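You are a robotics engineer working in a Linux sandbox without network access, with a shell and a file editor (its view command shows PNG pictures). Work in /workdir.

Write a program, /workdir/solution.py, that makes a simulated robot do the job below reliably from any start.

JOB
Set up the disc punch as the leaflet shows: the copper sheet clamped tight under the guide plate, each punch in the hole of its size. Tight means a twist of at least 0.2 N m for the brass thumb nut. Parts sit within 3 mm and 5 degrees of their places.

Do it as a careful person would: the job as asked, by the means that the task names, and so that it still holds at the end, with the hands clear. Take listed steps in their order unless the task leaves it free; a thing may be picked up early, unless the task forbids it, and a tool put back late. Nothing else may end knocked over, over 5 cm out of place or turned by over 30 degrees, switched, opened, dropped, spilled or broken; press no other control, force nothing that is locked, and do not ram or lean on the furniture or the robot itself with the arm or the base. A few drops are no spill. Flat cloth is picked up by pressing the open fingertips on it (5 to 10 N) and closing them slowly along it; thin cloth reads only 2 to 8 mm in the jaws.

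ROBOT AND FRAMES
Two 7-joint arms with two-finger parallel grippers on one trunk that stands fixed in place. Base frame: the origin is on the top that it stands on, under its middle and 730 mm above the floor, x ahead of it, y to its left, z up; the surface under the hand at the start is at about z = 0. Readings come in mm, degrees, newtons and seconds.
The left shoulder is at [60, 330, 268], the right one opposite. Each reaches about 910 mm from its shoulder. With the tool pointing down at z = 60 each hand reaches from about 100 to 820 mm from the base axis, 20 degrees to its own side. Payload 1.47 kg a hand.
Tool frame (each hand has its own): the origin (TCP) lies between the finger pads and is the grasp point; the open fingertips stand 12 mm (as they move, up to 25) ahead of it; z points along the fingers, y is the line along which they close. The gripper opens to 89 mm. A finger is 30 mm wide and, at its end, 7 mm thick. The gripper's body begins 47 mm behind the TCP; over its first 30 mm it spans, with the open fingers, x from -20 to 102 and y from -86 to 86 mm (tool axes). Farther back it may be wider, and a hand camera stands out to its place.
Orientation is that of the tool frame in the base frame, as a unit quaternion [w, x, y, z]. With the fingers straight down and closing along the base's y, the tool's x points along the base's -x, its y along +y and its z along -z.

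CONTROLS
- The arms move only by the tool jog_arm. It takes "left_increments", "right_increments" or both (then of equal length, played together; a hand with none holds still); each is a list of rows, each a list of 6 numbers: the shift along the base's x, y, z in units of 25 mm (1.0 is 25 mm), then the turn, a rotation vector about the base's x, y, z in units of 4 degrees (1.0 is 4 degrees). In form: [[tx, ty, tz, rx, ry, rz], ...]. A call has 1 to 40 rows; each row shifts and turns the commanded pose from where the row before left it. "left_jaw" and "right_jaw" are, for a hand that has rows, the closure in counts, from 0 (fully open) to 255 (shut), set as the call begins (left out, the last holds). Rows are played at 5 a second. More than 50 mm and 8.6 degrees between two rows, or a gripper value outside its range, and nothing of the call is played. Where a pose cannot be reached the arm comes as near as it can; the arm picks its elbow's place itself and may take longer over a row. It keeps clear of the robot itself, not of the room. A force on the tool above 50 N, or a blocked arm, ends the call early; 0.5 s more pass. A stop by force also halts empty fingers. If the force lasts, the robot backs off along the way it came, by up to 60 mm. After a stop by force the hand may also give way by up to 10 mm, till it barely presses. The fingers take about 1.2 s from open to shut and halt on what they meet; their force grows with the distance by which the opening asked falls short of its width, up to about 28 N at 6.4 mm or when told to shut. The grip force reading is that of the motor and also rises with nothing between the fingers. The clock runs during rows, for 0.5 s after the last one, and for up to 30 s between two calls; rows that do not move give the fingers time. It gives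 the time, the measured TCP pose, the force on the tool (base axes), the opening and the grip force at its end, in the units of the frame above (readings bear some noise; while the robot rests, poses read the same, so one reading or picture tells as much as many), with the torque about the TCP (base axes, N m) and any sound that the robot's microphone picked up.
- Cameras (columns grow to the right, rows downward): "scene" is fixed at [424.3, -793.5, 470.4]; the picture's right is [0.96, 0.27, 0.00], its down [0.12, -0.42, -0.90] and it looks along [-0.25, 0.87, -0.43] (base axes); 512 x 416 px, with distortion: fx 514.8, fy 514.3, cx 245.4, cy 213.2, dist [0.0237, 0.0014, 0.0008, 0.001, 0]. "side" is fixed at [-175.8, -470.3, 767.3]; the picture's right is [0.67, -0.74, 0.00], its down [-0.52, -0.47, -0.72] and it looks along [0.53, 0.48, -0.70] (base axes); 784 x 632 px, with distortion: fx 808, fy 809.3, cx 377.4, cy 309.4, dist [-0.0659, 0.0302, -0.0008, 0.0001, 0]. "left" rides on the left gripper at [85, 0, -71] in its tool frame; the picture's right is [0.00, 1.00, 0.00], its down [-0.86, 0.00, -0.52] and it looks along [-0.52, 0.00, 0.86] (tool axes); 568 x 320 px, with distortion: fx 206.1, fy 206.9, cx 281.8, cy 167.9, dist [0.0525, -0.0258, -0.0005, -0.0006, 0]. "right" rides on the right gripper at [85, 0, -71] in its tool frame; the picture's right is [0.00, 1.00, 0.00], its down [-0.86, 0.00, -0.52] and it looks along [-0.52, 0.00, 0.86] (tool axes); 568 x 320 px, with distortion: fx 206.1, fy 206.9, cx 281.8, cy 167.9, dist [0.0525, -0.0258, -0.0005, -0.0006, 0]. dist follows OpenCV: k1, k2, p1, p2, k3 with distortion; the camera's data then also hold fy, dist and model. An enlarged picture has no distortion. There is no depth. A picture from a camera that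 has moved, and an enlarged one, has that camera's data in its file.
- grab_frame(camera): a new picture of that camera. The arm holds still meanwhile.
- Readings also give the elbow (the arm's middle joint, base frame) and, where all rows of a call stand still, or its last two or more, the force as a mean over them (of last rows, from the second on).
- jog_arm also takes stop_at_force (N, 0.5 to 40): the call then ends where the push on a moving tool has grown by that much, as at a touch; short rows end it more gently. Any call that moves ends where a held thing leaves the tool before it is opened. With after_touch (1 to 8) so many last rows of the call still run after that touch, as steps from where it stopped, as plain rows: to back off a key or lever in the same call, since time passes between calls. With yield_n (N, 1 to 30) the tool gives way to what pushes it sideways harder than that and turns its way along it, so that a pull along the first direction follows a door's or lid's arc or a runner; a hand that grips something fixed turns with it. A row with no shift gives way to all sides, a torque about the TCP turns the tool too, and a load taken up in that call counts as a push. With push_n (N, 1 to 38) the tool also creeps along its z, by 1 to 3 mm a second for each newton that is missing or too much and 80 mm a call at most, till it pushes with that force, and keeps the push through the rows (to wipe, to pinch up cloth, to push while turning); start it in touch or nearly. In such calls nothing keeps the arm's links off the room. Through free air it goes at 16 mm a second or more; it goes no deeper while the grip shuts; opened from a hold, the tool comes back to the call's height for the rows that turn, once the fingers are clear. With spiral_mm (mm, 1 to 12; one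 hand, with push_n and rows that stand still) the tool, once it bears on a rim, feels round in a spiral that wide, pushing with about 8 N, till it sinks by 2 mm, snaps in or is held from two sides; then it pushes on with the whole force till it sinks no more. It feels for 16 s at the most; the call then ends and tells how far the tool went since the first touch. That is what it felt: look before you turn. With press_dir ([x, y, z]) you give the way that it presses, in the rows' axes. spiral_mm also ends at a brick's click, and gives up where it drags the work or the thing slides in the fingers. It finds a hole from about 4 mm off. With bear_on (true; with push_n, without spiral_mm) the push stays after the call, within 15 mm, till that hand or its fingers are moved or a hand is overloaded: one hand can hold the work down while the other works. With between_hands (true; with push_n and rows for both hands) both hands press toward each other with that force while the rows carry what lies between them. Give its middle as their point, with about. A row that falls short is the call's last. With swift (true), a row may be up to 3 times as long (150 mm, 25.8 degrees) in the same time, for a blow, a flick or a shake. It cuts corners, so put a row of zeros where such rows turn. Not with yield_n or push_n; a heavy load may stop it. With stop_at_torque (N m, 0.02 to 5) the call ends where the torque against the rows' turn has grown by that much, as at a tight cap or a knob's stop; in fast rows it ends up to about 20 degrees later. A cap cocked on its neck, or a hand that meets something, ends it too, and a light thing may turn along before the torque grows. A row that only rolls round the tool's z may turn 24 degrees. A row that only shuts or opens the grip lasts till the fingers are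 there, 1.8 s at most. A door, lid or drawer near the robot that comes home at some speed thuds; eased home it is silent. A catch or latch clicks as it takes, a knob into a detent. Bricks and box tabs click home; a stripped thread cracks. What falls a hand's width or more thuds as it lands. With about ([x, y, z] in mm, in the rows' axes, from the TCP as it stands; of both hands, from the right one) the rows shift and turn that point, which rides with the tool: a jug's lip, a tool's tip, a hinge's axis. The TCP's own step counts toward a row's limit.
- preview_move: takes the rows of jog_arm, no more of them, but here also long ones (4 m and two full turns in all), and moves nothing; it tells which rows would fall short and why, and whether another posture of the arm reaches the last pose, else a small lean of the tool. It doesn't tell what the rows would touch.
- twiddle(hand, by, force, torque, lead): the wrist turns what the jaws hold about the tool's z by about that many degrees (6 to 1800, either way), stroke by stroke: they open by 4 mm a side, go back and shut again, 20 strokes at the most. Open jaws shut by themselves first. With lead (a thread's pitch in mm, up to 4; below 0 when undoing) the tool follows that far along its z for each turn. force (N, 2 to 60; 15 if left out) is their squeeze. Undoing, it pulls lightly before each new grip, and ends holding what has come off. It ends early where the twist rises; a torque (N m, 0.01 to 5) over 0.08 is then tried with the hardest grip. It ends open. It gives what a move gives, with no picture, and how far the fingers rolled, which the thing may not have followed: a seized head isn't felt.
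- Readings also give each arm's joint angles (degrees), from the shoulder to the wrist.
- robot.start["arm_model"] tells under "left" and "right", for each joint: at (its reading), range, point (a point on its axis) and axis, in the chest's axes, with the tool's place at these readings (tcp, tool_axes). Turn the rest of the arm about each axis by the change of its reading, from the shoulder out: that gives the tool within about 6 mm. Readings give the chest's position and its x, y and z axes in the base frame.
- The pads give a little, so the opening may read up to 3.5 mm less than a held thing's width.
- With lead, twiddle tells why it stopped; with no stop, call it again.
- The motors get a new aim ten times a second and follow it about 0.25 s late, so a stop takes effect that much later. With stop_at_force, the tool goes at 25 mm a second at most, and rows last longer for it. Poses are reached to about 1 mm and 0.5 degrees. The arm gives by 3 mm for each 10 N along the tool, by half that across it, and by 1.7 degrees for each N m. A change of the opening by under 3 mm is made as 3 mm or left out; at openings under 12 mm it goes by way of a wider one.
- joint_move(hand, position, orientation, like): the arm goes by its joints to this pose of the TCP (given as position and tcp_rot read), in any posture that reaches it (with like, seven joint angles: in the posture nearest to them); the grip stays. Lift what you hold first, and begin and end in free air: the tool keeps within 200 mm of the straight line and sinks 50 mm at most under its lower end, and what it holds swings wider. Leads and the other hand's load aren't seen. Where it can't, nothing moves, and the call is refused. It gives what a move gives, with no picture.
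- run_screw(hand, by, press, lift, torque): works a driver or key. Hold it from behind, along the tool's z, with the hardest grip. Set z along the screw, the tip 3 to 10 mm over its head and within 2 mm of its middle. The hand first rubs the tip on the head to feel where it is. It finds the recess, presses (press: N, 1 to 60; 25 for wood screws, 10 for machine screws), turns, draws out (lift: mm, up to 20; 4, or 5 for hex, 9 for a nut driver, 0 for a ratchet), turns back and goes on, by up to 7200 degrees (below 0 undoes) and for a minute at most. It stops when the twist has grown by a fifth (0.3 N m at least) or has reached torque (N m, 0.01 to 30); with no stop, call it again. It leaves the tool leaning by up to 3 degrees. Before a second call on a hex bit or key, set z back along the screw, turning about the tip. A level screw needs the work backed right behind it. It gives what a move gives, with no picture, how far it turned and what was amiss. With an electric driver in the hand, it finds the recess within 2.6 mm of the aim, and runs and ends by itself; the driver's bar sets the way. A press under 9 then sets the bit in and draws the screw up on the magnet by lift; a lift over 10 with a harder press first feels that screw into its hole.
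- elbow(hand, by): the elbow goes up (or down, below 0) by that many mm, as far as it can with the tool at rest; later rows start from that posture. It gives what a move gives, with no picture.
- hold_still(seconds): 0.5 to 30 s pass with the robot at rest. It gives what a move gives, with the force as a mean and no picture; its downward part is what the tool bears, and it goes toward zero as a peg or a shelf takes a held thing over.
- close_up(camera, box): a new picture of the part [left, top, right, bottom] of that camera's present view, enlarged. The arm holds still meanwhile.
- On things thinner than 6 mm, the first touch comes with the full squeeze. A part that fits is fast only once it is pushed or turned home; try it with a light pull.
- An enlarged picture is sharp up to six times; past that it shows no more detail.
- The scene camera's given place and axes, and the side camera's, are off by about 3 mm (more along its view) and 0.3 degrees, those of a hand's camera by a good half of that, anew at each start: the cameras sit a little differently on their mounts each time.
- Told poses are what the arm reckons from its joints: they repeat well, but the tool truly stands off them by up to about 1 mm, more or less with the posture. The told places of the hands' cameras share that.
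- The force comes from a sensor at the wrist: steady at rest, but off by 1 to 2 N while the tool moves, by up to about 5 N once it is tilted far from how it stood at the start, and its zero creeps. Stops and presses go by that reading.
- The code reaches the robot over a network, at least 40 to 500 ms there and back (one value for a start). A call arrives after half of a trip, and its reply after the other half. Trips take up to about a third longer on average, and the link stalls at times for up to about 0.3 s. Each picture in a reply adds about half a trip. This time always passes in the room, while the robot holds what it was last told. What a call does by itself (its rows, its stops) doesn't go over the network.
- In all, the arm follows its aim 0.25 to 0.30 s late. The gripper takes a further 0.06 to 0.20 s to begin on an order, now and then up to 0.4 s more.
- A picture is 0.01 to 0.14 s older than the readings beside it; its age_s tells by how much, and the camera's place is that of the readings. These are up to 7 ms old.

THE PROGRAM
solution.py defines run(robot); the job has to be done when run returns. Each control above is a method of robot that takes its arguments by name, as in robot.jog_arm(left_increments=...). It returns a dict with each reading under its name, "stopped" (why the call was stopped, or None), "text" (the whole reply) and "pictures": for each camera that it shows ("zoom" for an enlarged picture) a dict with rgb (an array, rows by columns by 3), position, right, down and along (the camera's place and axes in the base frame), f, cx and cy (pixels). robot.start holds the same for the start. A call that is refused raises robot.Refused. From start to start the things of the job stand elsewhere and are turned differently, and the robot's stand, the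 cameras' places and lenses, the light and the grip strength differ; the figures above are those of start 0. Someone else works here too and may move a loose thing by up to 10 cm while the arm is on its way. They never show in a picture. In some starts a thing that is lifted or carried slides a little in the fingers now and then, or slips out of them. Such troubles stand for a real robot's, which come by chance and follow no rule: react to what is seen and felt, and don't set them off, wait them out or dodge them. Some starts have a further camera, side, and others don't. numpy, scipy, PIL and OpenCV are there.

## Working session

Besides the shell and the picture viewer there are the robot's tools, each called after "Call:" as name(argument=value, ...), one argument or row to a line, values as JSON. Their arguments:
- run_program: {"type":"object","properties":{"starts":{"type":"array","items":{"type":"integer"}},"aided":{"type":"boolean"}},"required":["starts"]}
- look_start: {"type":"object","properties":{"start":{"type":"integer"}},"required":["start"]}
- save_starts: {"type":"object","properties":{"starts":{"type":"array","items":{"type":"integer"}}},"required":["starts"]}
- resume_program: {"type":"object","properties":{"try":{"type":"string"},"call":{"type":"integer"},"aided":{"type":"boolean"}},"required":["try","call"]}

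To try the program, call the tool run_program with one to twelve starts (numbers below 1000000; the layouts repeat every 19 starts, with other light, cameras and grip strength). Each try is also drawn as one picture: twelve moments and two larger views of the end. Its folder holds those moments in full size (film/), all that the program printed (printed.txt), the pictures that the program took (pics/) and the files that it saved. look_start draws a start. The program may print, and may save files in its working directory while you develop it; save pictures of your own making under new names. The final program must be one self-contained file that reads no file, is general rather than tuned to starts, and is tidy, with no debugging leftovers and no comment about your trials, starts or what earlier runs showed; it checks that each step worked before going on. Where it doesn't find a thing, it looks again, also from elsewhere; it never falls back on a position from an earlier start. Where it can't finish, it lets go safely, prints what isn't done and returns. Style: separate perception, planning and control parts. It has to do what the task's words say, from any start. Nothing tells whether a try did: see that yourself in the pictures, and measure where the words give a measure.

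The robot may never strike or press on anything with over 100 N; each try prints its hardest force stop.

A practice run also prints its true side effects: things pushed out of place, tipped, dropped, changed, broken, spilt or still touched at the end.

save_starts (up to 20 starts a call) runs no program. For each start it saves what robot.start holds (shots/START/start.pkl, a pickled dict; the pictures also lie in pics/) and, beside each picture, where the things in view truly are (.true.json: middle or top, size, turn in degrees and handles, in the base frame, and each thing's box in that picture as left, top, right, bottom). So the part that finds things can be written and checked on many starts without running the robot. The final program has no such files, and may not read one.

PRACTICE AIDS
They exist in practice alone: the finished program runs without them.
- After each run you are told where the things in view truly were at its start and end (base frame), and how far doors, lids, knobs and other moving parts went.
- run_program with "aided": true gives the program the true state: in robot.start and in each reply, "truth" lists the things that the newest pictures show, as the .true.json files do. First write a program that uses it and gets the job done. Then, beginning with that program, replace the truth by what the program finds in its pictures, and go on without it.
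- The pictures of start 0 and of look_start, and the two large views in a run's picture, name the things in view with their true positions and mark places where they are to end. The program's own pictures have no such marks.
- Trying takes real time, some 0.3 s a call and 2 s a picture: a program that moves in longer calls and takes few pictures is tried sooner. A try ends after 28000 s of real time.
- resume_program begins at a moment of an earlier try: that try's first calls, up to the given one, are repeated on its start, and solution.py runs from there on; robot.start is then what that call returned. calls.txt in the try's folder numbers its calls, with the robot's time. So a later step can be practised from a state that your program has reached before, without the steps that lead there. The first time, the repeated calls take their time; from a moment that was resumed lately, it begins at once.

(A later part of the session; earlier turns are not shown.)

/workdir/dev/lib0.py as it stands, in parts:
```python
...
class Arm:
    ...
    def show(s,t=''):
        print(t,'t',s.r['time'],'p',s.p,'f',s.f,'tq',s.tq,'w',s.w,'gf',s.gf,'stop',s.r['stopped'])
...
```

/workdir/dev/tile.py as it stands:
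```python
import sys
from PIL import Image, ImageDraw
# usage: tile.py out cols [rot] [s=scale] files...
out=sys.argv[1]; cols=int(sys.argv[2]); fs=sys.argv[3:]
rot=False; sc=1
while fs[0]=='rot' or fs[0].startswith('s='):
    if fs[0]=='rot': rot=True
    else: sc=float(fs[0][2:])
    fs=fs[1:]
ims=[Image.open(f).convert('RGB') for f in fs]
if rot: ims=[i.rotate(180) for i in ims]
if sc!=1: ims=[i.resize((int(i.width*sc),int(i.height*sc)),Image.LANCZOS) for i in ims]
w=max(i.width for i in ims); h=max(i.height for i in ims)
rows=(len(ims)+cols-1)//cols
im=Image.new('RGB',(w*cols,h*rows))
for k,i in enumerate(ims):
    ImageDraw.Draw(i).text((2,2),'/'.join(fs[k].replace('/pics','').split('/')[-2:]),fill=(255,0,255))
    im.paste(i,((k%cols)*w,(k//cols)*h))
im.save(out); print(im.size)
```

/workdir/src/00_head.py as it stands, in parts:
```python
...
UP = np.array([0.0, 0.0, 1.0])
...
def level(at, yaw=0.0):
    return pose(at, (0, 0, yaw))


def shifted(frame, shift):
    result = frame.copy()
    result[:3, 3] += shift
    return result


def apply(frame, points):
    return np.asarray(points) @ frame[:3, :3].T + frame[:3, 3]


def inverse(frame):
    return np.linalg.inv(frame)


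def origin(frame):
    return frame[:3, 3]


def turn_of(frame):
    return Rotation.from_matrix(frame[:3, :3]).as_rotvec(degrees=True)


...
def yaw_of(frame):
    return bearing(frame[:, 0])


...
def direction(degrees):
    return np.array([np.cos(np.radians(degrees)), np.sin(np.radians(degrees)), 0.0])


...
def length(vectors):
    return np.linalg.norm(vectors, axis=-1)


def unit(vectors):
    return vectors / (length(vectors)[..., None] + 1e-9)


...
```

View /workdir/v/a.png

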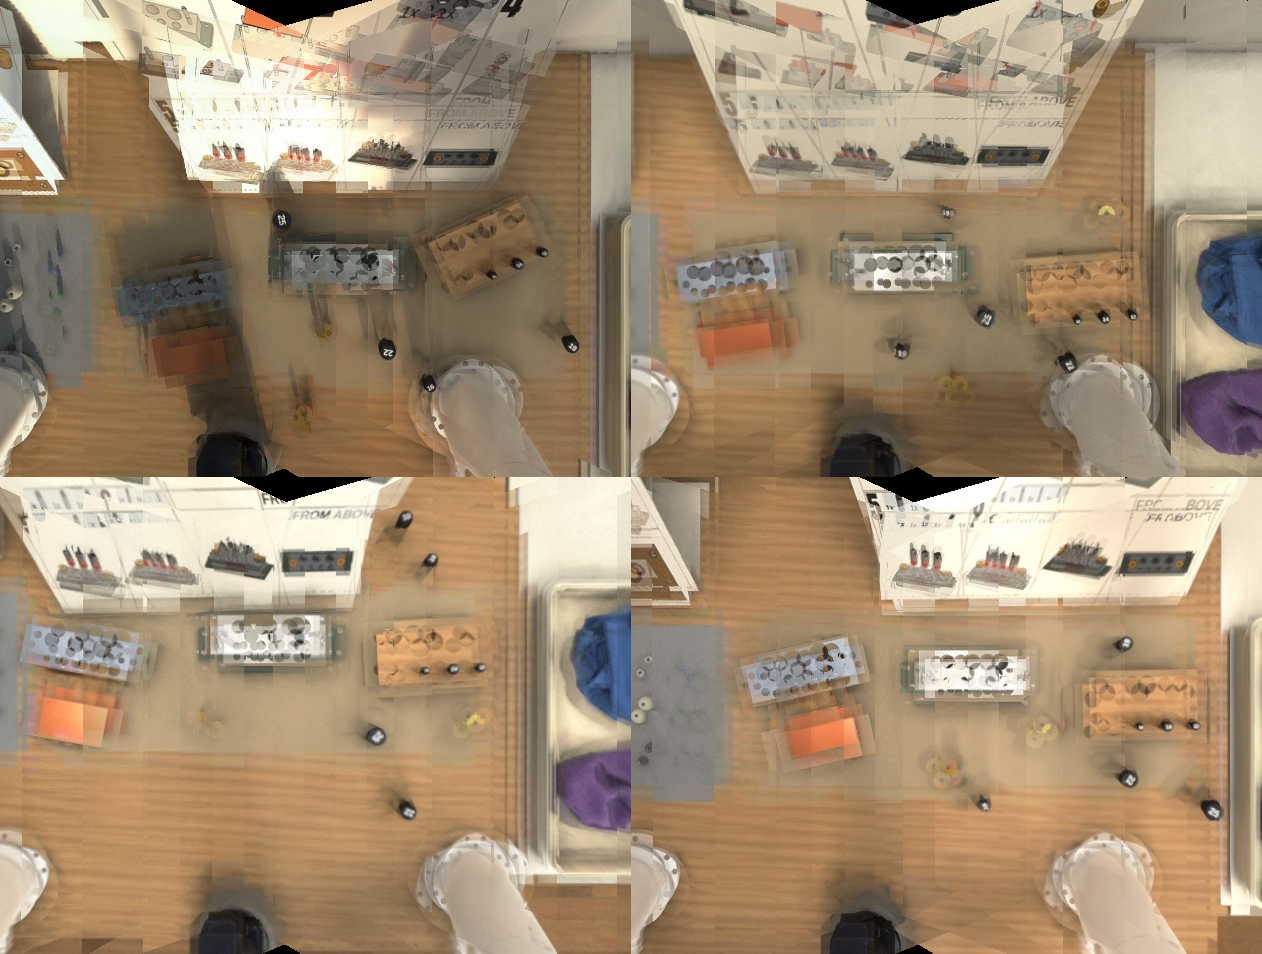

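View /workdir/v/b.png

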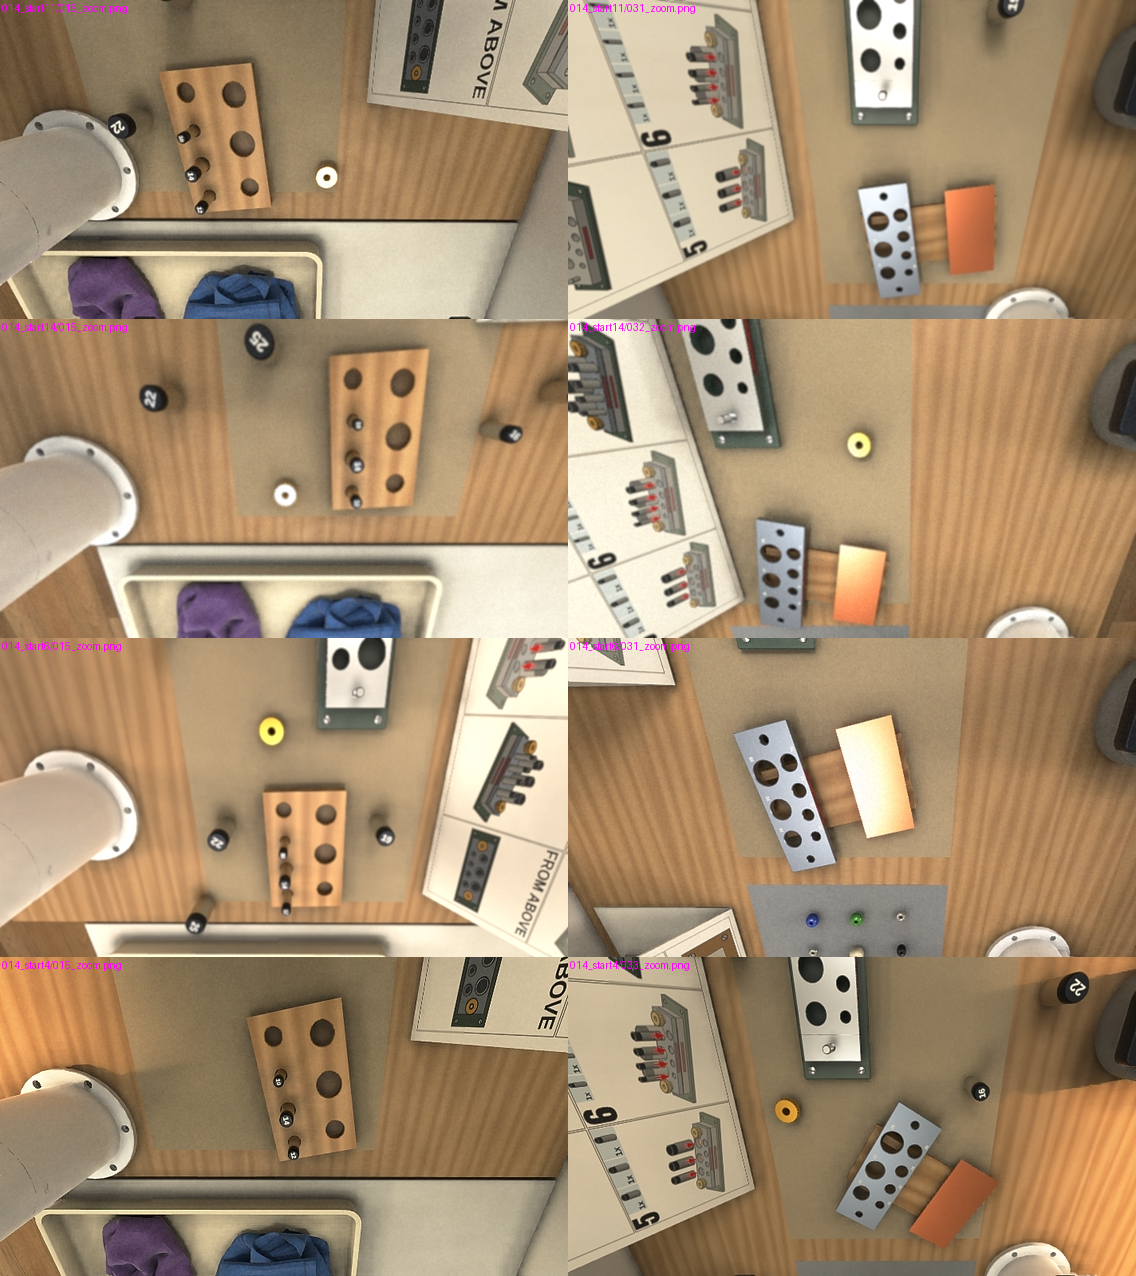

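```bash
cd /workdir
ls runs/008_start1/pics/*.png runs/007_start1/pics/*.png runs/006_start1/pics/*.png runs/004_start1/pics/*.png| sed 's/runs.//; s/_start1.pics//' | tr '\n' ' '
```

```text
004/000_left.png 004/000_right.png 004/000_scene.png 004/000_side.png 004/008_zoom.png 004/012_left.png 004/015_left.png 004/018_left.png 004/020_zoom.png 004/024_left.png 004/030_zoom.png 004/033_left.png 004/037_left.png 004/038_zoom.png 004/041_zoom.png 004/042_left.png 006/072_left.png 006/079_zoom.png 006/082_zoom.png 006/083_scene.png 006/084_zoom.png 006/086_zoom.png 006/087_scene.png 006/088_zoom.png 006/089_left.png 006/091_left.png 006/092_zoom.png 006/093_scene.png 006/094_zoom.png 007/094_left.png 007/101_left.png 007/104_left.png 007/112_left.png 007/120_zoom.png 007/123_zoom.png 007/125_zoom.png 007/126_side.png 007/127_zoom.png 007/128_left.png 007/130_left.png 007/132_zoom.png 007/133_side.png 007/134_zoom.png 008/132_left.png 008/137_zoom.png 008/141_zoom.png 008/144_zoom.png 008/150_side.png 008/153_zoom.png 008/157_zoom.png 008/160_zoom.png 008/167_side.png 008/170_zoom.png 008/174_zoom.png 008/177_zoom.png 008/184_side.png 008/187_zoom.png 008/191_zoom.png 008/195_zoom.png 008/200_side.png 008/203_zoom.png 008/207_zoom.png 008/210_zoom.png 008/216_side.png 008/219_zoom.png 008/223_zoom.png 008/226_zoom.png 008/232_side.png 008/235_zoom.png 008/239_side.png 
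```

```bash
cd /workdir; python dev/tile.py v/b.png 2 runs/008_start1/pics/{137,141,144,219,223,226,235}_zoom.png runs/007_start1/pics/120_zoom.png
```

```text
(1136, 1276)
```

View /workdir/v/b.png

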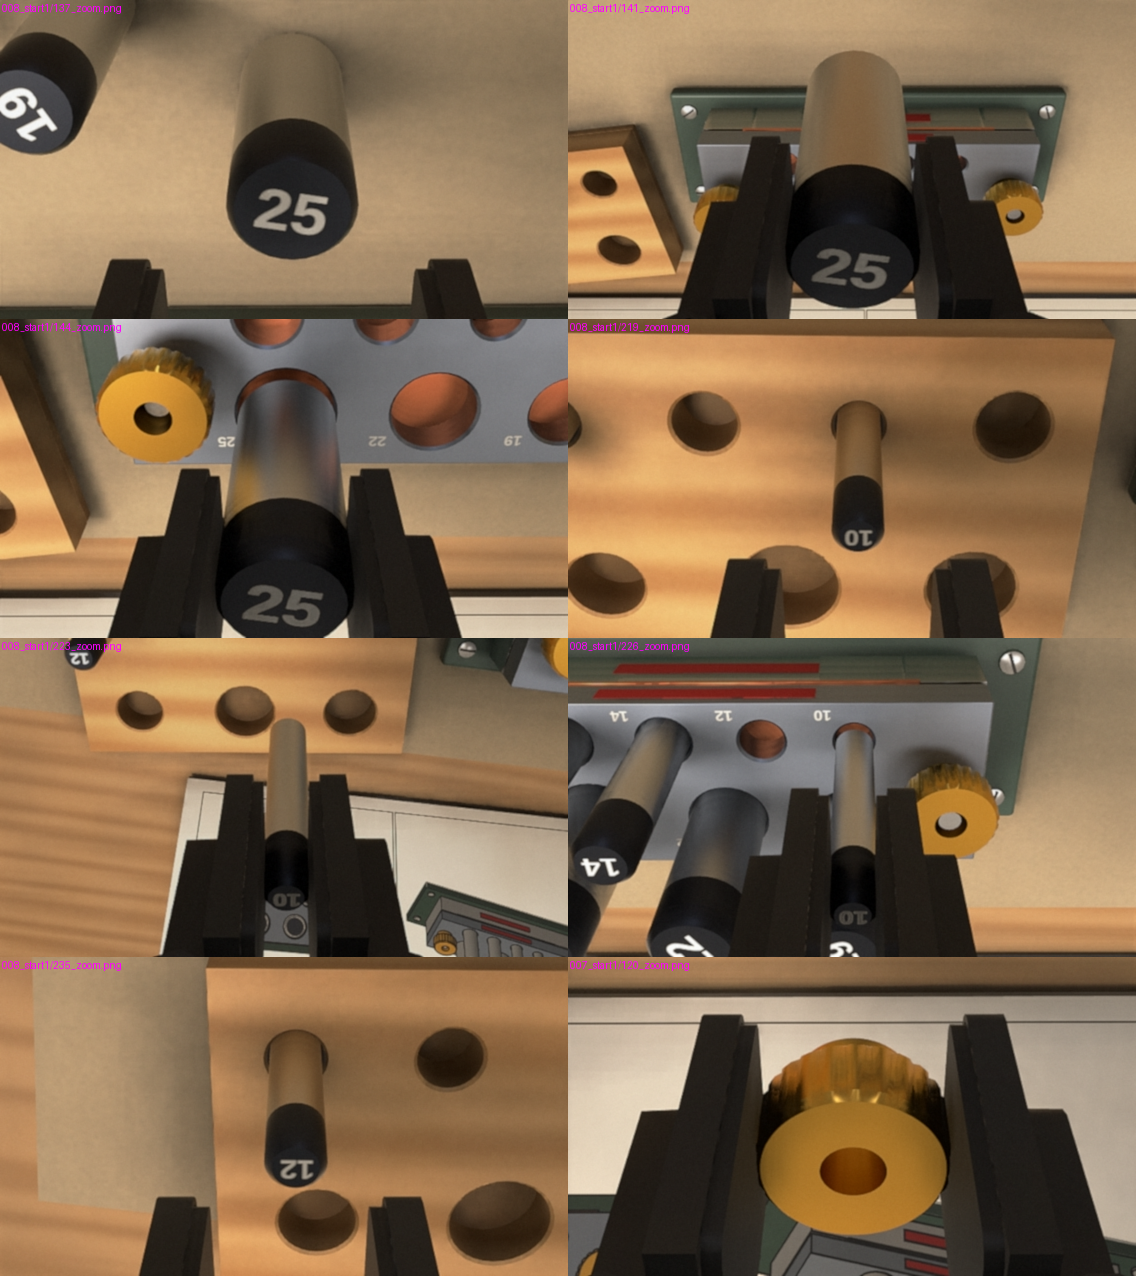

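```bash
cd /workdir; cat > dev/col.py <<'E'
import sys,pickle,glob,numpy as np,cv2
np.set_printoptions(linewidth=200)
for f in sorted(glob.glob('runs/014_*/log.pkl')):
    log=pickle.load(open(f,'rb')); caps=[];nuts=[];med=[];sheet=[]
    for hand,T,p,truth in log:
        R=np.array([p['right'],p['down'],p['along']]).T
        def samp(c,r):
            a=np.linspace(0,6.28,24); d=(np.array(c)+r*np.c_[np.cos(a),np.sin(a),0*a]-p['position'])@R
            u=(p['cx']+p['f']*d[:,0]/d[:,2]).round().astype(int); v=(p['cy']+p['f']*d[:,1]/d[:,2]).round().astype(int)
            if u.min()<0 or v.min()<0 or u.max()>567 or v.max()>318: return []
            return [np.median(p['rgb'][v,u],0)]
        m=np.median(p['rgb'].reshape(-1,3),0); med.append(m)
        for t in truth:
            c=t['centre']
            if 'twenty' in t['name']: caps+=samp([c[0],c[1],58],8)
            if 'nut' in t['name']: nuts+=samp([c[0],c[1],17],8.5)
            if 'sheet' in t['name']: sheet+=samp([c[0],c[1],17],20)
    s=lambda a:' '.join('/'.join(str(int(x)) for x in r) for r in a)
    print(f[9:16],'med',s(np.percentile(med,[0,100],0)),'| caps',s(np.percentile(caps,[0,50,100],0)),'\n   nuts',s(nuts),'\n   sheet',s(sheet))
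E
python dev/col.py
```

```text
start11 med 139/116/94 172/143/118 | caps 63/64/66 108/100/88 150/145/134 
   nuts 252/252/155 232/218/188 127/96/40 219/204/125 137/101/43 159/120/64 137/104/46 142/107/38 121/90/32 
   sheet 204/114/72 131/74/46 197/109/68 140/78/48
start13 med 119/97/66 149/127/94 | caps 22/19/17 35/34/34 47/46/40 
   nuts 127/91/32 116/84/29 168/129/55 114/83/30 100/74/27 149/117/49 101/79/30 85/67/25 82/64/23 
   sheet 113/68/44 95/58/36 83/50/30 101/59/37
start14 med 138/114/103 190/153/115 | caps 43/41/38 63/62/54 99/101/107 
   nuts 255/215/88 255/255/253 255/250/118 242/193/79 183/134/52 221/160/57 254/255/172 164/120/46 255/232/104 
   sheet 255/254/245 198/109/69 255/176/114
start16 med 143/118/82 195/163/117 | caps 33/33/32 55/54/52 120/112/88 
   nuts 190/143/55 255/255/251 204/187/91 221/174/68 209/165/63 229/218/99 144/105/38 239/205/83 241/234/122 
   sheet 251/246/186 239/160/102 232/215/154 190/106/66
start2/ med 130/115/91 163/141/118 | caps 33/33/36 47/50/54 80/85/91 
   nuts 183/137/53 241/192/82 255/255/248 198/152/74 196/154/73 126/95/39 103/76/27 83/60/21 94/69/26 
   sheet 255/215/148 179/102/67 249/249/239 160/91/60
start4/ med 126/104/77 151/125/98 | caps 28/29/19 46/44/40 86/76/59 
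   nuts 155/111/38 185/133/46 233/165/57 142/103/35 201/143/54 147/104/37 232/218/105 132/95/32 192/137/58 
   sheet 151/82/48 126/68/39 158/87/52 130/71/40
start6/ med 158/126/90 203/165/123 | caps 43/42/43 70/67/67 86/79/72 
   nuts 255/254/116 184/130/48 255/255/158 255/255/139 255/255/247 248/179/69 255/207/91 176/125/46 194/138/51 
   sheet 200/109/69 254/249/227 178/96/60 243/137/87
start8/ med 139/114/92 195/157/124 | caps 38/38/38 45/45/47 85/85/95 
   nuts 189/135/48 151/113/41 126/93/34 166/122/46 255/236/83 240/165/59 158/117/47 143/107/42 183/132/51 169/125/53 
   sheet 250/133/80 179/101/62 254/143/87 186/104/63
```

```bash
cd /workdir; cat > src/10_kit.py <<'E'
# ======================================================================================
# The kit. A shape's frame lies in the middle of its top face, with z up.
#
# An outline is an array with one row for each edge point: the point, the edge's direction,
# and 1 where the side to the left of that direction is known to be the darker one.
# ======================================================================================


def line(start, end, dark=0, count=24):
    start, end = np.array(start, float), np.array(end, float)
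    points = start + np.outer(np.linspace(0.06, 0.94, count), end - start)
    return np.c_[points, np.tile(unit(end - start), (count, 1)), np.full(count, dark)]


def arc(centre, radius, start=0.0, end=2 * np.pi, dark=0, count=24):
    angles = start + (end - start) * (np.arange(count) + 0.5) / count
    spokes = np.c_[np.cos(angles), np.sin(angles), np.zeros(count)]
    along = np.cross(UP, spokes) * np.sign(end - start)
    return np.c_[centre + radius * spokes, along, np.full(count, dark)]


class Cylinder:
    """The edges of an upright cylinder as an eye sees them."""

    def __init__(self, eye, radius):
        self.radius = radius
        middle = np.arctan2(eye[1], eye[0])
        half = np.arccos(min(0.999, radius / max(length(eye[:2]), 1e-6)))
        self.left, self.right = middle - half, middle + half

    def near_rim(self, z, **style):
        return arc(z * UP, self.radius, self.left, self.right, **style)

    def far_rim(self, z, **style):
        return arc(z * UP, self.radius, self.right, self.left + 2 * np.pi, **style)

    def sides(self, low, high, **style):
        left, right = (self.radius * direction(np.degrees(a)) for a in (self.left, self.right))
        return np.vstack([line(right + low * UP, right + high * UP, **style),
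                          line(left + high * UP, left + low * UP, **style)])


@dataclass(frozen=True)
class Slab:
    name: str
    length: float
    width: float
    height: float
    holes: tuple = ()

    def outline(self, eye):
        corners = np.array([[1, -1, 0], [1, 1, 0], [-1, 1, 0], [-1, -1, 0]])
        corners = corners * [self.length / 2, self.width / 2, 0]
        sides = [line(corners[i - 1], corners[i]) for i in range(4)]
        return np.vstack(sides + [arc((x, y, 0), r, dark=1) for x, y, r in self.holes])


@dataclass(frozen=True)
class Punch:
    width: int
    height = 60.0
    cap = 15.0
    bevel = 1.5

    @property
    def name(self):
        return f"{self.width} mm punch"

    def outline(self, eye):
        body = Cylinder(eye, self.width / 2)
        if eye[2] > 0:
            crown = body.far_rim(-self.bevel, dark=1)
        else:
            crown = arc(-self.bevel * UP, body.radius, body.right, body.left, dark=1)
        foot = body.near_rim if eye[2] > -self.height else body.far_rim
        return np.vstack([crown, body.near_rim(-self.cap, dark=1),
                          body.sides(-self.cap, -self.bevel, dark=1, count=6),
                          body.sides(-self.height, -self.cap, count=14),
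                          foot(-self.height, count=12)])


@dataclass(frozen=True)
class Nut:
    name = "thumb nut"
    width = 26.0
    height = 17.0
    head = 11.0
    hub = 16.0
    bore = 8.4

    def outline(self, eye):
        head = Cylinder(eye, self.width / 2)
        if eye[2] > -self.head / 2:
            face = [arc(0 * UP, head.radius, count=40), arc(0 * UP, self.bore / 2, dark=1),
                    head.near_rim(-self.head, count=16)]
        else:
            face = [arc(-self.head * UP, head.radius, count=30), head.near_rim(0, count=16),
                    arc(-self.height * UP, self.hub / 2, count=18),
                    arc(-self.height * UP, self.bore / 2, 2 * np.pi, 0, dark=1, count=16)]
        return np.vstack(face + [head.sides(-self.head, 0, count=4)])


# Along the plate, x runs to the right of someone who faces the red stripe, and y away from them.
HOLES = {25: (36.0, 11.5), 22: (-3.0, 11.5), 19: (-38.0, 11.5),
         16: (40.5, -16.0), 14: (12.0, -16.0), 12: (-15.0, -16.0), 10: (-40.5, -16.0)}
STUDS = ((-66.0, 0.0), (66.0, 0.0))
STUD_WIDTH, STUD_HEIGHT = 8.0, 28.0

DIE = Slab("die", 156, 56, 26, tuple((*at, size / 2 + 0.2) for size, at in HOLES.items()))
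DIE_BASE = Slab("die base", 196, 74, 7)
SHEET = Slab("copper sheet", 118, 58, 1)
PLATE = Slab("guide plate", 156, 56, 11,
             tuple((*at, size / 2 + 1) for size, at in HOLES.items())
             + tuple((*at, 5.05) for at in STUDS))
NUT = Nut()
PUNCHES = {size: Punch(size) for size in HOLES}
REST = Slab("plate rest", 84, 174, 16)
STAND = Slab("punch stand", 152, 96, 20)
LEAFLET_WIDTH, LEAFLET_HEIGHT, LEAFLET_DEPTH = 420.0, 265.0, 193.0


@dataclass(eq=False)
class Part:
    shape: object
    pose: np.ndarray
    quality: float = 0.0

    @property
    def top(self):
        return origin(self.pose)

    @property
    def middle(self):
        return apply(self.pose, -self.shape.height / 2 * UP)


E
cat > src/20_see.py <<'E'
# ======================================================================================
# Perception
# ======================================================================================


class HandCamera:
    """A camera on a gripper. Its mount is corrected once it has been calibrated."""

    FOCAL, CENTRE, SIZE = np.array([206.1, 206.9]), np.array([281.8, 167.9]), np.array([568, 320])
    NOMINAL = pose((85.25, 0, -71), (0, -31.14, 0)) @ level((0, 0, 0), 90)

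    def __init__(self):
        self.mount = self.NOMINAL

    def box_around(self, tool, point, radius):
        """The part of the camera's frame that shows a ball about the point."""
        local = apply(inverse(tool @ self.mount), point)
        half = self.FOCAL[1] * radius * length(local) / local[2] ** 2
        half = np.clip(half / self.SIZE[1], 1 / 12, 1 / 2) * self.SIZE
        middle = np.clip(self.CENTRE + self.FOCAL * local[:2] / local[2], half, self.SIZE - half)
        return [int(edge) for edge in (*(middle - half), *(middle + half))]


class View:
    """An enlarged picture, and where the tool stood when it was taken."""

    def __init__(self, picture, camera, tool):
        self.rgb = cv2.GaussianBlur(picture["rgb"].astype(np.float32), (0, 0), 0.8)
        self.focal, self.centre = picture["f"], np.array([picture["cx"], picture["cy"]])
        self.camera, self.tool = camera, tool

    @property
    def pose(self):
        return self.tool @ self.camera.mount

    def pixels(self, local):
        return self.centre + self.focal * local[..., :2] / np.maximum(local[..., 2:], 1.0)

    def project(self, points):
        return self.pixels(apply(inverse(self.pose), points))

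    def inside(self, pixels):
        return ((pixels >= 1) & (pixels <= np.array(self.rgb.shape[1::-1]) - 2)).all(axis=-1)

    def scale(self, point):
        """Pixels for each mm at the point."""
        return self.focal / max(apply(inverse(self.pose), point)[2], 20.0)

    @cached_property
    def relative(self):
        """Colours as shares of the picture's middle colour, which takes out light and cast."""
        return (self.rgb + 2) / np.median(self.rgb[::4, ::4] + 2, axis=(0, 1))

    @cached_property
    def black(self):
        tone = 1.75 * self.relative[..., 0] - 0.75 * self.relative[..., 2]
        stroke = 2 * int(self.focal / 250) + 3
        brush = cv2.getStructuringElement(cv2.MORPH_ELLIPSE, (stroke, stroke))
        return ramp(cv2.morphologyEx(tone, cv2.MORPH_OPEN, brush), 0.8, 0.35)

    @cached_property
    def brass(self):
        glare = 0.5 * ramp(self.rgb[..., 1], 180, 220)
        return np.maximum(ramp(self.relative[..., 2] / self.relative[..., 1], 0.72, 0.56), glare)

    @cached_property
    def copper(self):
        glare = 0.5 * ramp(self.rgb[..., 0], 215, 245)
        return np.maximum(ramp(self.relative[..., 0] / self.relative[..., 1], 1.18, 1.36), glare)

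    @cached_property
    def pale(self):
        return np.log(self.relative[..., 2])


def ramp(values, zero, one):
    return np.clip((values - zero) / (one - zero), 0, 1).astype(np.float32)


class Chart:
    """A grid over the table, onto which views are drawn as if all stood at one height."""

    def __init__(self, low, high, step):
        self.low, self.step = np.array(low[:2], float), step
        self.size = tuple(int(n) for n in (np.array(high[:2]) - self.low) / step + 1)

    @classmethod
    def around(cls, point, radius, step):
        return cls(point[:2] - radius, point[:2] + radius, step)

    def point(self, column, row, z):
        return np.r_[self.low + self.step * np.array([column, row]), z]

    def draw(self, view, image, z):
        to_camera = inverse(view.pose) @ pose(self.point(0, 0, z))
        lens = np.array([[view.focal, 0, view.centre[0]], [0, view.focal, view.centre[1]], UP])
        warp = lens @ (to_camera[:3, [0, 1, 3]] * [self.step, self.step, 1])
        return cv2.warpPerspective(image, warp, self.size, borderValue=np.nan,
                                   flags=cv2.INTER_LINEAR | cv2.WARP_INVERSE_MAP)

    def merge(self, views, feature, z, doubt=0.0):
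        """The views' mean of a feature, less doubt times their spread; 0 where under two see it."""
        layers = np.array([self.draw(view, getattr(view, feature), z) for view in views])
        count = np.isfinite(layers).sum(axis=0)
        layers = np.nan_to_num(layers, copy=False)
        mean = layers.sum(axis=0) / np.maximum(count, 1)
        spread = np.sqrt(np.maximum((layers ** 2).sum(axis=0) / np.maximum(count, 1) - mean ** 2, 0))
        return np.where(count >= 2, mean - doubt * spread, 0).astype(np.float32)


def find_spots(views, feature, chart, heights, least):
    """Small lumps of a colour on which the views agree: (strength, point), strongest first."""
    def blurred(layer, sigma):
        return cv2.GaussianBlur(layer, (0, 0), sigma / chart.step)

    layers = (np.maximum(chart.merge(views, feature, z, doubt=0.8), 0) for z in heights)
    volume = np.array([blurred(layer, 4.5) - blurred(layer, 18) for layer in layers])
    volume = ndimage.gaussian_filter1d(volume, 0.7, axis=0, mode="nearest")
    window = 2 * int(9 / chart.step) + 1
    peaks = (volume == ndimage.maximum_filter(volume, (9, window, window))) & (volume > least)
    spots = [(volume[k, row, column], chart.point(column, row, heights[k]))
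             for k, row, column in np.argwhere(peaks)]
    return sorted(spots, key=lambda spot: -spot[0])


def stencil(slab, margin, step):
    """The slab from above, as 1 on 0."""
    x, y = np.meshgrid(*(step * np.arange(-n, n + 1) for n in
                         (int((side / 2 + margin) / step) for side in (slab.length, slab.width))))
    depth = np.minimum(slab.length / 2 - abs(x), slab.width / 2 - abs(y))
    for hole_x, hole_y, radius in slab.holes:
        depth = np.minimum(depth, np.hypot(x - hole_x, y - hole_y) - radius)
    return ramp(depth, -step, step)


def find_pattern(chart, layer, pattern, z, yaws, count):
    """The poses at which a pattern is most like a chart's layer: (likeness, pose), best first."""
    side = int(np.hypot(*chart.size))
    found = []
    for yaw in yaws:
        turn = cv2.getRotationMatrix2D(np.array(chart.size) / 2, float(yaw), 1)
        turn[:, 2] += (side - np.array(chart.size)) / 2
        turned = cv2.warpAffine(layer, turn, (side, side))
        turned[::2, ::2] += 0.2  # keeps featureless areas from scoring
        likeness = cv2.matchTemplate(turned, pattern, cv2.TM_CCOEFF_NORMED)
        for _ in range(count):
            _, best, _, corner = cv2.minMaxLoc(likeness)
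            middle = np.r_[corner + (np.array(pattern.shape[::-1]) - 1) / 2, 1]
            found.append((best, level(chart.point(*cv2.invertAffineTransform(turn) @ middle, z), yaw)))
            cv2.circle(likeness, corner, int(50 / chart.step), -1, -1)
    kept = []
    for best, frame in sorted(found, key=lambda match: -match[0]):
        if all(length(origin(frame) - origin(other)) > 50 for _, other in kept):
            kept.append((best, frame))
    return kept[:count]


@dataclass
class Edges:
    """Where a view shows edges near the points of an outline."""

    view: View
    points: np.ndarray
    normals: np.ndarray
    pixels: np.ndarray
    weights: np.ndarray

    @classmethod
    def find(cls, view, outline, frame, reach):
        """Searches up to reach mm to both sides of the outline."""
        to_camera = inverse(view.pose) @ frame
        rows = outline(origin(inverse(to_camera)))
        rows = rows[view.inside(view.pixels(apply(to_camera, rows[:, :3])))]
        points, dark = rows[:, :3], rows[:, 6:] > 0
        pixels = view.pixels(apply(to_camera, points))
        along = unit(view.pixels(apply(to_camera, points + 0.1 * rows[:, 3:6])) - pixels)
        normals = along[:, ::-1] * [-1, 1]
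        if not len(rows):
            return cls(view, points, normals, pixels, np.zeros(0))
        span = max(3, round(reach * view.scale(origin(frame))))
        offsets = np.arange(-span - 2, span + 3)
        probes = (pixels[:, None] + normals[:, None] * offsets[:, None]).astype(np.float32)
        colours = cv2.remap(view.rgb, probes, None, cv2.INTER_LINEAR, borderMode=cv2.BORDER_REPLICATE)
        change = colours[:, 2:] - colours[:, :-2]
        strength = length(change) / (colours.mean(axis=(1, 2)) + 30)[:, None]
        strength[dark & (change.sum(axis=2) < 0)] *= 0.1
        before, here, after = strength[:, :-2], strength[:, 1:-1], strength[:, 2:]
        offsets = offsets[2:-2]
        merit = np.sqrt(here) * np.exp(-0.7 * (offsets / span) ** 2) * (here >= before) * (here > after)
        best = np.arange(len(rows)), merit.argmax(axis=1)
        bend = np.minimum(before[best] - 2 * here[best] + after[best], -1e-6)
        shift = offsets[best[1]] + np.clip((before[best] - after[best]) / (2 * bend), -0.5, 0.5)
        weights = ramp(here[best], 0.03, 0.13) * (merit[best] > 0)
        return cls(view, points, normals, pixels + normals * shift[:, None], weights)

    def misses(self, frame, mount_error=np.eye(4)):
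        """How far, in pixels, the edges lie from the outline at this pose."""
        local = apply(inverse(self.view.pose @ mount_error) @ frame, self.points)
        return ((self.view.pixels(local) - self.pixels) * self.normals).sum(axis=1)


def freedom(xy=5.0, z=0.0, tilt=0.0, yaw=0.0, mount=0.0):
    """How far a fit may be expected to change a pose (six numbers) and the camera's mount (six)."""
    return np.array([xy, xy, z, tilt, tilt, yaw] + [mount] * 3 + [mount / 10] * 3)


def fit(views, outline, frame, free, reaches=(3, 2, 1, 0.6)):
    """Lays an outline on the edges that the views show. Gives its pose and the mount's error."""
    def decode(x):
        change = np.zeros(12)
        change[free > 0] = x * free[free > 0]
        moved = pose(origin(frame) + change[:3], change[3:6]) @ shifted(frame, -origin(frame))
        return moved, pose(change[6:9], change[9:])

    def misses(x):
        state = decode(x)
        return np.concatenate([each.misses(*state) for each in edges])

    x = np.zeros(np.count_nonzero(free))
    for reach in reaches:
        moved, error = decode(x)
        edges = [Edges.find(view, outline, view.pose @ inverse(view.pose @ error) @ moved, reach)
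                 for view in views]
        trust = np.concatenate([each.weights for each in edges])
        tolerance = max(0.7, 0.4 * reach * np.mean([view.scale(origin(moved)) for view in views]))
        start = misses(x)
        slopes = np.array([misses(x + 1e-3 * axis) - start for axis in np.eye(len(x))]).T / 1e-3
        step = np.zeros_like(x)
        for width in tolerance * np.array([2, 1, 1]):
            weighted = slopes.T * trust / (width ** 2 + (start + slopes @ step) ** 2)
            step = -np.linalg.solve(weighted @ slopes + 4 * np.eye(len(x)), weighted @ start + 4 * x)
        x = x + step
    return decode(x)


def agreement(views, outline, frame):
    """The share of an outline that lies on edges in the views."""
    found = total = 0.0
    for view in views:
        edges = Edges.find(view, outline, frame, 0.8)
        tolerance = max(1.2, 0.4 * view.scale(origin(frame)))
        found += edges.weights @ np.exp(-(edges.misses(frame) / tolerance) ** 2)
        total += len(edges.weights)
    return found / max(total, 60)


def fitted(views, shape, frame, free, reaches=(3, 2, 1, 0.6)):
    frame, _ = fit(views, shape.outline, frame, free, reaches)
    return Part(shape, frame, agreement(views, shape.outline, frame))


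def best_of(parts):
    return max(parts, key=lambda part: part.quality)


E
cat > dev/t_common.py <<'E'
import sys,pickle,glob,time
for f in sorted(glob.glob('/workdir/src/[0-4]*.py')): exec(compile(open(f).read(),f,'exec'))
np.set_printoptions(precision=2,suppress=True,linewidth=200)
NAMES={'ten':10,'twelve':12,'fourteen':14,'sixteen':16,'nineteen':19,'twenty-two':22,'twenty-five':25}
def draw(view,parts,s=1):
    im=np.clip(view.rgb,0,255).astype('u1').copy()
    if s!=1: im=cv2.resize(im,None,fx=s,fy=s)
    for p in parts:
        rows=p.shape.outline(apply(inverse(p.pose),origin(view.pose)))
        for u,v in (view.project(apply(p.pose,rows[:,:3]))+.5)*s-.5: cv2.circle(im,(int(round(u)),int(round(v))),0,(0,255,0),2 if s>=1 else 1)
    return im
def save(ims,cols,name='v/a.png'):
    ims=list(ims); ims+=[ims[0]*0]*(-len(ims)%cols)
    cv2.imwrite(name,np.vstack([np.hstack(ims[i:i+cols]) for i in range(0,len(ims),cols)])[...,::-1])
E
cat > dev/t_survey.py <<'E'
exec(open('dev/t_common.py').read())
for f in sorted(glob.glob('runs/014_*/log.pkl')):
    log=pickle.load(open(f,'rb')); cams={'left':HandCamera(),'right':HandCamera()}
    views=[View(p,cams[h],T) for h,T,p,_ in log]
    truth={(t['name'],tuple(t['centre'])):t for l in log for t in l[3]}
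    print('==',f[9:16]); t0=time.time()
    ch=Chart((-20,-540),(640,340),2.5)
    layer=ch.merge(views,'pale',26)
    ms=find_pattern(ch,layer,stencil(DIE,0,2.5),26,range(0,360,5),3)
    print('holes',[(round(s,2),origin(p)[:2].round(),round(yaw_of(p))) for s,p in ms],round(time.time()-t0,1))
    die=min(ms[:2],key=lambda m:m[1][1,3])[1]
    for h,c in cams.items():
        vs=[v for v in views if v.camera is c]
        d,e=fit(vs,DIE.outline,die,freedom(yaw=3,mount=2),(6,4,3,2,1)); c.mount=c.mount@e
        print(' ',h,origin(d),round(yaw_of(d),1),origin(e),round(agreement(vs,DIE.outline,d),2))
    ms=find_pattern(ch,ch.merge(views,'copper',17),stencil(SHEET,10,2.5),17,range(0,180,6),2)
    print('sheet',[(round(s,2),origin(p)[:2].round(),round(yaw_of(p))) for s,p in ms],round(time.time()-t0,1))
    for feat,key,hs in (('black','millimetre',np.arange(3,90,5.)),('brass','nut',np.arange(3,70,5.))):
        out=[];false=[]; T=[t for t in truth.values() if key in t['name']]
        for s,p in find_spots(views,feat,ch,hs,0.1):
            t=min(T,key=lambda t:length(p[:2]-t['centre'][:2])); e=length(p[:2]-t['centre'][:2])
            if e<8: out.append(f"{NAMES.get(t['name'].split()[0],'n')}:{s:.2f} e{e:.0f} z{p[2]:.0f}")
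            elif not(p[0]>d[0,3]+105 and abs(p[1]-d[1,3])<220) and not (abs(p[:2]-d[:2,3])<[42,104]).all(): false.append(f"{s:.2f}({p[0]:.0f},{p[1]:.0f},{p[2]:.0f})")
        print(feat,len(out),'/',len(T),', '.join(out),'\n    false',len(false),' '.join(false[:7]),round(time.time()-t0,1))
E
python dev/t_survey.py | sed 's/array//g'
```

```text
== start11
holes [(0.88, ([268., -48.]), -90), (0.87, ([259., 188.]), -80), (0.56, ([ 268., -332.]), 95)] 0.4
  left [267.04 -50.07  26.  ] -90.2 [-0.13  0.08  0.75] 0.88
  right [268.13 -45.18  26.  ] -90.2 [0.03 0.23 0.69] 0.96
sheet [(0.95, ([163., 171.]), 96), (0.55, ([268., -25.]), 90)] 0.6
black 7 / 7 22:0.62 e6 z48, 25:0.58 e7 z43, 19:0.54 e2 z48, 14:0.54 e4 z53, 12:0.39 e5 z53, 16:0.39 e2 z33, 10:0.33 e3 z53 
    false 104 0.52(35,25,88) 0.49(265,215,83) 0.46(625,185,33) 0.45(640,195,23) 0.45(268,228,28) 0.43(65,-25,88) 0.43(245,172,28) 1.2
brass 1 / 2 n:0.74 e6 z3 
    false 21 0.34(345,-328,23) 0.29(108,315,3) 0.29(98,298,3) 0.29(100,-362,3) 0.28(68,278,3) 0.28(118,340,18) 0.26(615,240,38) 1.5
== start13
holes [(0.89, ([ 265., -148.]), -90), (0.89, ([230.,  84.]), -80), (0.55, ([ 284., -283.]), -160)] 0.2
  left [ 267.67 -146.72   26.  ] -90.2 [ 0.43  0.29 -0.63] 0.96
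  right [ 266.36 -145.48   26.  ] -90.1 [-0.02  0.05  1.15] 0.94
sheet [(0.95, ([132.,  66.]), 102), (0.71, ([612., 215.]), 90)] 0.4
black 8 / 7 22:0.66 e2 z48, 19:0.66 e4 z48, 16:0.58 e3 z48, 14:0.58 e3 z53, 12:0.46 e3 z53, 25:0.46 e7 z48, 10:0.39 e4 z58, 19:0.37 e7 z3 
    false 128 0.61(218,-540,88) 0.59(45,-540,33) 0.58(90,-540,33) 0.58(272,-540,78) 0.57(260,-540,73) 0.54(242,-540,78) 0.54(32,28,88) 0.7
brass 2 / 2 n:0.64 e5 z3, n:0.60 e3 z3 
    false 28 0.33(398,258,3) 0.30(45,285,38) 0.30(42,280,3) 0.28(18,298,3) 0.28(520,340,33) 0.28(608,258,68) 0.27(-20,322,23) 1.0
== start14
holes [(0.9, ([418., -50.]), -90), (0.89, ([407., 206.]), -100), (0.53, ([ 405., -228.]), -90)] 0.2
  left [418.11 -48.84  26.  ] -90.0 [ 0.06  0.95 -1.93] 0.87
  right [417.53 -48.85  26.  ] -90.0 [-0.   -0.87  1.8 ] 0.82
sheet [(0.93, ([307., 223.]), 78), (0.6, ([418., -25.]), 90)] 0.4
black 9 / 7 22:0.70 e0 z48, 19:0.68 e4 z53, 25:0.62 e6 z53, 16:0.57 e1 z48, 14:0.48 e1 z53, 12:0.37 e2 z58, 22:0.28 e8 z3, 10:0.28 e2 z53, 16:0.23 e3 z3 
    false 129 0.59(500,-100,88) 0.59(500,-112,88) 0.57(508,-40,48) 0.57(510,20,63) 0.52(502,0,88) 0.51(498,-20,88) 0.50(30,28,88) 0.7
brass 1 / 2 n:0.50 e2 z13 
    false 75 0.41(295,-335,3) 0.30(110,-318,3) 0.30(482,228,33) 0.29(480,-135,68) 0.27(498,-160,28) 0.27(485,82,18) 0.27(480,102,43) 1.0
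== start16
holes [(0.9, ([459., 143.]), -95), (0.89, ([ 418., -100.]), -90), (0.52, ([ 492., -365.]), 100)] 0.2
  left [418.25 -96.05  26.  ] -90.0 [ 0.29  1.13 -2.66] 0.94
  right [ 417.88 -101.43   26.  ] -90.2 [-0.05  2.21 -3.87] 0.83
sheet [(0.9, ([359., 151.]), 84), (0.58, ([ 558., -260.]), 90)] 0.4
black 8 / 7 22:0.69 e2 z58, 25:0.69 e1 z48, 16:0.56 e1 z53, 19:0.52 e2 z58, 14:0.51 e2 z58, 12:0.42 e2 z58, 19:0.41 e4 z3, 10:0.34 e3 z58 
    false 116 0.58(338,-540,3) 0.54(440,-540,23) 0.50(30,30,88) 0.50(422,-540,3) 0.46(442,170,88) 0.46(438,72,88) 0.44(482,208,28) 0.7
brass 2 / 2 n:0.50 e0 z18, n:0.47 e4 z3 
    false 50 0.30(108,-450,58) 0.29(98,-368,3) 0.28(545,302,23) 0.28(72,-385,18) 0.27(615,-322,48) 0.27(110,320,3) 0.27(48,280,3) 1.0
== start2/
holes [(0.93, ([318., -48.]), -90), (0.9, ([374., 120.]), -100), (0.53, ([ 265., -219.]), -85)] 0.2
  left [317.23 -48.31  26.  ] -90.1 [-0.01  0.45 -0.65] 0.97
  right [316.72 -46.46  26.  ] -89.9 [0.2  0.21 0.2 ] 0.91
sheet [(0.94, ([276., 138.]), 78), (0.54, ([318., -25.]), 90)] 0.4
black 7 / 7 22:0.67 e3 z48, 19:0.65 e1 z48, 25:0.52 e4 z18, 14:0.51 e2 z53, 16:0.47 e4 z43, 12:0.42 e1 z53, 10:0.31 e3 z53 
    false 103 0.51(25,28,88) 0.48(388,-102,3) 0.42(392,158,28) 0.41(60,-30,88) 0.41(362,78,88) 0.40(348,80,33) 0.40(348,-495,3) 0.8
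brass 2 / 2 n:0.73 e4 z3, n:0.51 e1 z3 
    false 15 0.29(68,280,3) 0.28(108,320,3) 0.28(98,298,3) 0.28(120,340,23) 0.26(98,-368,3) 0.21(110,-318,3) 0.20(605,-295,43) 1.0
== start4/
holes [(0.89, ([269., 146.]), -120), (0.87, ([318., -50.]), -90), (0.54, ([ 330., -239.]), -80)] 0.2
  left [317.88 -51.64  26.  ] -90.0 [ 0.2  -0.77  1.77] 0.97
  right [317.06 -46.44  26.  ] -90.0 [ 0.03 -0.18  2.17] 0.96
sheet [(0.95, ([184., 198.]), 60), (0.64, ([  8., 105.]), 90)] 0.4
black 8 / 7 22:0.63 e4 z43, 25:0.63 e3 z48, 14:0.59 e2 z53, 19:0.58 e2 z38, 16:0.56 e2 z48, 12:0.47 e2 z58, 10:0.38 e3 z53, 16:0.29 e2 z3 
    false 121 0.56(38,20,88) 0.48(335,-232,18) 0.48(355,-328,18) 0.47(290,-235,18) 0.44(65,-22,88) 0.44(345,-285,13) 0.40(300,172,73) 0.7
brass 2 / 2 n:0.70 e4 z3, n:0.58 e2 z13 
    false 9 0.31(45,-275,3) 0.31(15,292,3) 0.27(45,272,3) 0.21(265,340,18) 0.19(72,-382,13) 0.19(98,-368,3) 0.18(-20,312,28) 1.0
== start6/
holes [(0.9, ([ 368., -148.]), -90), (0.86, ([374.,  88.]), -75), (0.51, ([ 355., -420.]), 85)] 0.2
  left [ 367.1  -150.47   26.  ] -90.0 [-0.07  0.31  0.4 ] 0.99
  right [ 367.68 -146.71   26.  ] -89.8 [-0.   -0.15  0.49] 0.77
sheet [(0.95, ([275.,  66.]), 102), (0.7, ([ 510., -515.]), 0)] 0.4
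black 8 / 7 25:0.63 e6 z48, 22:0.61 e0 z43, 16:0.56 e1 z43, 19:0.55 e8 z53, 14:0.52 e2 z53, 12:0.39 e3 z53, 19:0.38 e8 z3, 10:0.31 e1 z53 
    false 108 0.60(300,-540,88) 0.60(532,-402,3) 0.59(500,-370,88) 0.57(340,-540,73) 0.56(140,-540,33) 0.53(30,25,88) 0.53(185,-540,33) 0.7
brass 2 / 2 n:0.58 e2 z3, n:0.39 e4 z3 
    false 72 0.30(105,-355,3) 0.29(52,-495,38) 0.29(110,-315,3) 0.28(478,-392,68) 0.28(498,252,23) 0.28(42,-275,3) 0.27(610,-408,68) 1.0
== start8/
holes [(0.92, ([315., -48.]), -90), (0.88, ([307., 206.]), -80), (0.51, ([ 335., -213.]), -100)] 0.3
  left [316.76 -46.96  26.  ] -90.4 [ 0.23  1.06 -1.27] 0.92
  right [314.74 -47.83  26.  ] -90.1 [ 0.14  0.   -0.16] 0.96
sheet [(0.95, ([211., 196.]), 96), (0.61, ([318., -25.]), 90)] 0.6
black 10 / 7 22:0.70 e2 z48, 19:0.66 e3 z48, 25:0.66 e2 z48, 16:0.57 e3 z53, 14:0.50 e3 z53, 12:0.41 e3 z53, 19:0.32 e7 z3, 10:0.31 e3 z53, 22:0.22 e6 z3, 25:0.14 e7 z3 
    false 103 0.53(30,30,88) 0.48(318,252,23) 0.44(298,165,28) 0.43(65,-30,88) 0.43(308,235,88) 0.40(295,195,28) 0.39(342,-495,3) 1.0
brass 2 / 2 n:0.75 e2 z13, n:0.74 e2 z18 
    false 37 0.30(418,130,18) 0.30(18,300,3) 0.29(415,80,28) 0.28(40,288,33) 0.28(110,320,3) 0.27(48,280,3) 0.27(-20,320,33) 1.3
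```

```bash
cd /workdir; cat > dev/t_mount.py <<'E'
exec(open('dev/t_common.py').read())
import json
for f in sorted(glob.glob('runs/014_*/log.pkl'))[:4]:
    log=pickle.load(open(f,'rb'))
    for hand in ('left','right'):
        D=[]
        for h,T,p,_ in log:
            if h!=hand: continue
            C=np.eye(4); C[:3,:3]=np.array([p['right'],p['down'],p['along']]).T; C[:3,3]=p['position']
            T2=C@inverse(HandCamera.NOMINAL); D.append(np.r_[origin(T2)-origin(T),turn_of(inverse(T)@T2)])
        print(f[9:16],hand,np.mean(D,0),np.std(D,0))
print([repr(float(x)) for x in p['right']],[repr(float(x)) for x in p['position']])
# cap length and bevel from close pictures
def load(f):
    j=json.load(open(f.replace('.png','.json'))); C=np.eye(4); C[:3,:3]=np.array([j['right'],j['down'],j['along']]).T; C[:3,3]=j['position']
    j['rgb']=cv2.imread(f)[...,::-1]; return View(j,HandCamera(),C@inverse(HandCamera.NOMINAL))
ims=[]
for n,d,at in ((137,25,(211,-55,60)),(153,22,(253,-241,60)),(187,16,(195,-148,60)),(219,10,(334,-222,65))):
    v=load(f'runs/008_start1/pics/{n}_zoom.png'); out=[]
    for cap in (12,13,14,15,16,17,18):
        for b in (1,1.5,2):
            Punch.cap=cap; Punch.bevel=b
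            p=fitted([v],Punch(d),level(at),freedom(z=3),(4,3,2,1,.6)); out.append((round(p.quality,2),cap,b,p))
    out.sort(key=lambda o:-o[0]); print(d,[(float(o[0]),*o[1:3]) for o in out[:5]],out[0][3].top)
    Punch.cap,Punch.bevel=out[0][1:3]; ims.append(draw(v,[out[0][3]])[:,140:430])
save(ims,4)
E
python dev/t_mount.py
```

```text
start11 left [-0.19  0.6   0.06  0.06 -0.03  0.06] [0.08 0.23 0.1  0.04 0.04 0.03]
start11 right [-0.1  -0.11 -1.06 -0.05  0.1   0.12] [0.11 0.12 0.11 0.06 0.02 0.05]
start13 left [ 0.13  0.87  0.1   0.02 -0.05  0.04] [0.09 0.15 0.23 0.03 0.05 0.01]
start13 right [-0.54 -0.3  -0.73 -0.02  0.09  0.02] [0.18 0.15 0.13 0.05 0.03 0.05]
start14 left [-0.17  0.73 -0.02 -0.    0.05  0.07] [0.11 0.1  0.2  0.03 0.05 0.06]
start14 right [-0.16 -0.89 -0.69 -0.02 -0.01  0.06] [0.12 0.09 0.15 0.05 0.06 0.05]
start16 left [-0.67  0.76 -0.14 -0.06  0.08 -0.04] [0.24 0.21 0.09 0.04 0.02 0.05]
start16 right [-0.18 -0.85 -0.67  0.05 -0.05 -0.02] [0.23 0.15 0.26 0.06 0.11 0.03]
['-1.0', '0.0053', '0.0036'] ['278.5', '-169.5', '401.7']
25 [(0.84, 14, 1.5), (0.84, 14, 2), (0.83, 13, 1), (0.81, 13, 1.5), (0.81, 14, 1)] [209.07 -54.18  60.12]
22 [(0.82, 13, 1), (0.82, 14, 2), (0.81, 13, 1.5), (0.81, 14, 1.5), (0.79, 12, 1)] [ 251.23 -240.86   59.64]
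16 [(0.89, 13, 1), (0.89, 14, 2), (0.88, 14, 1.5), (0.87, 13, 1.5), (0.86, 12, 1)] [ 192.64 -147.74   59.62]
10 [(0.83, 14, 2), (0.82, 14, 1.5), (0.81, 13, 1), (0.81, 13, 1.5), (0.79, 14, 1)] [ 332.85 -221.54   65.23]
```

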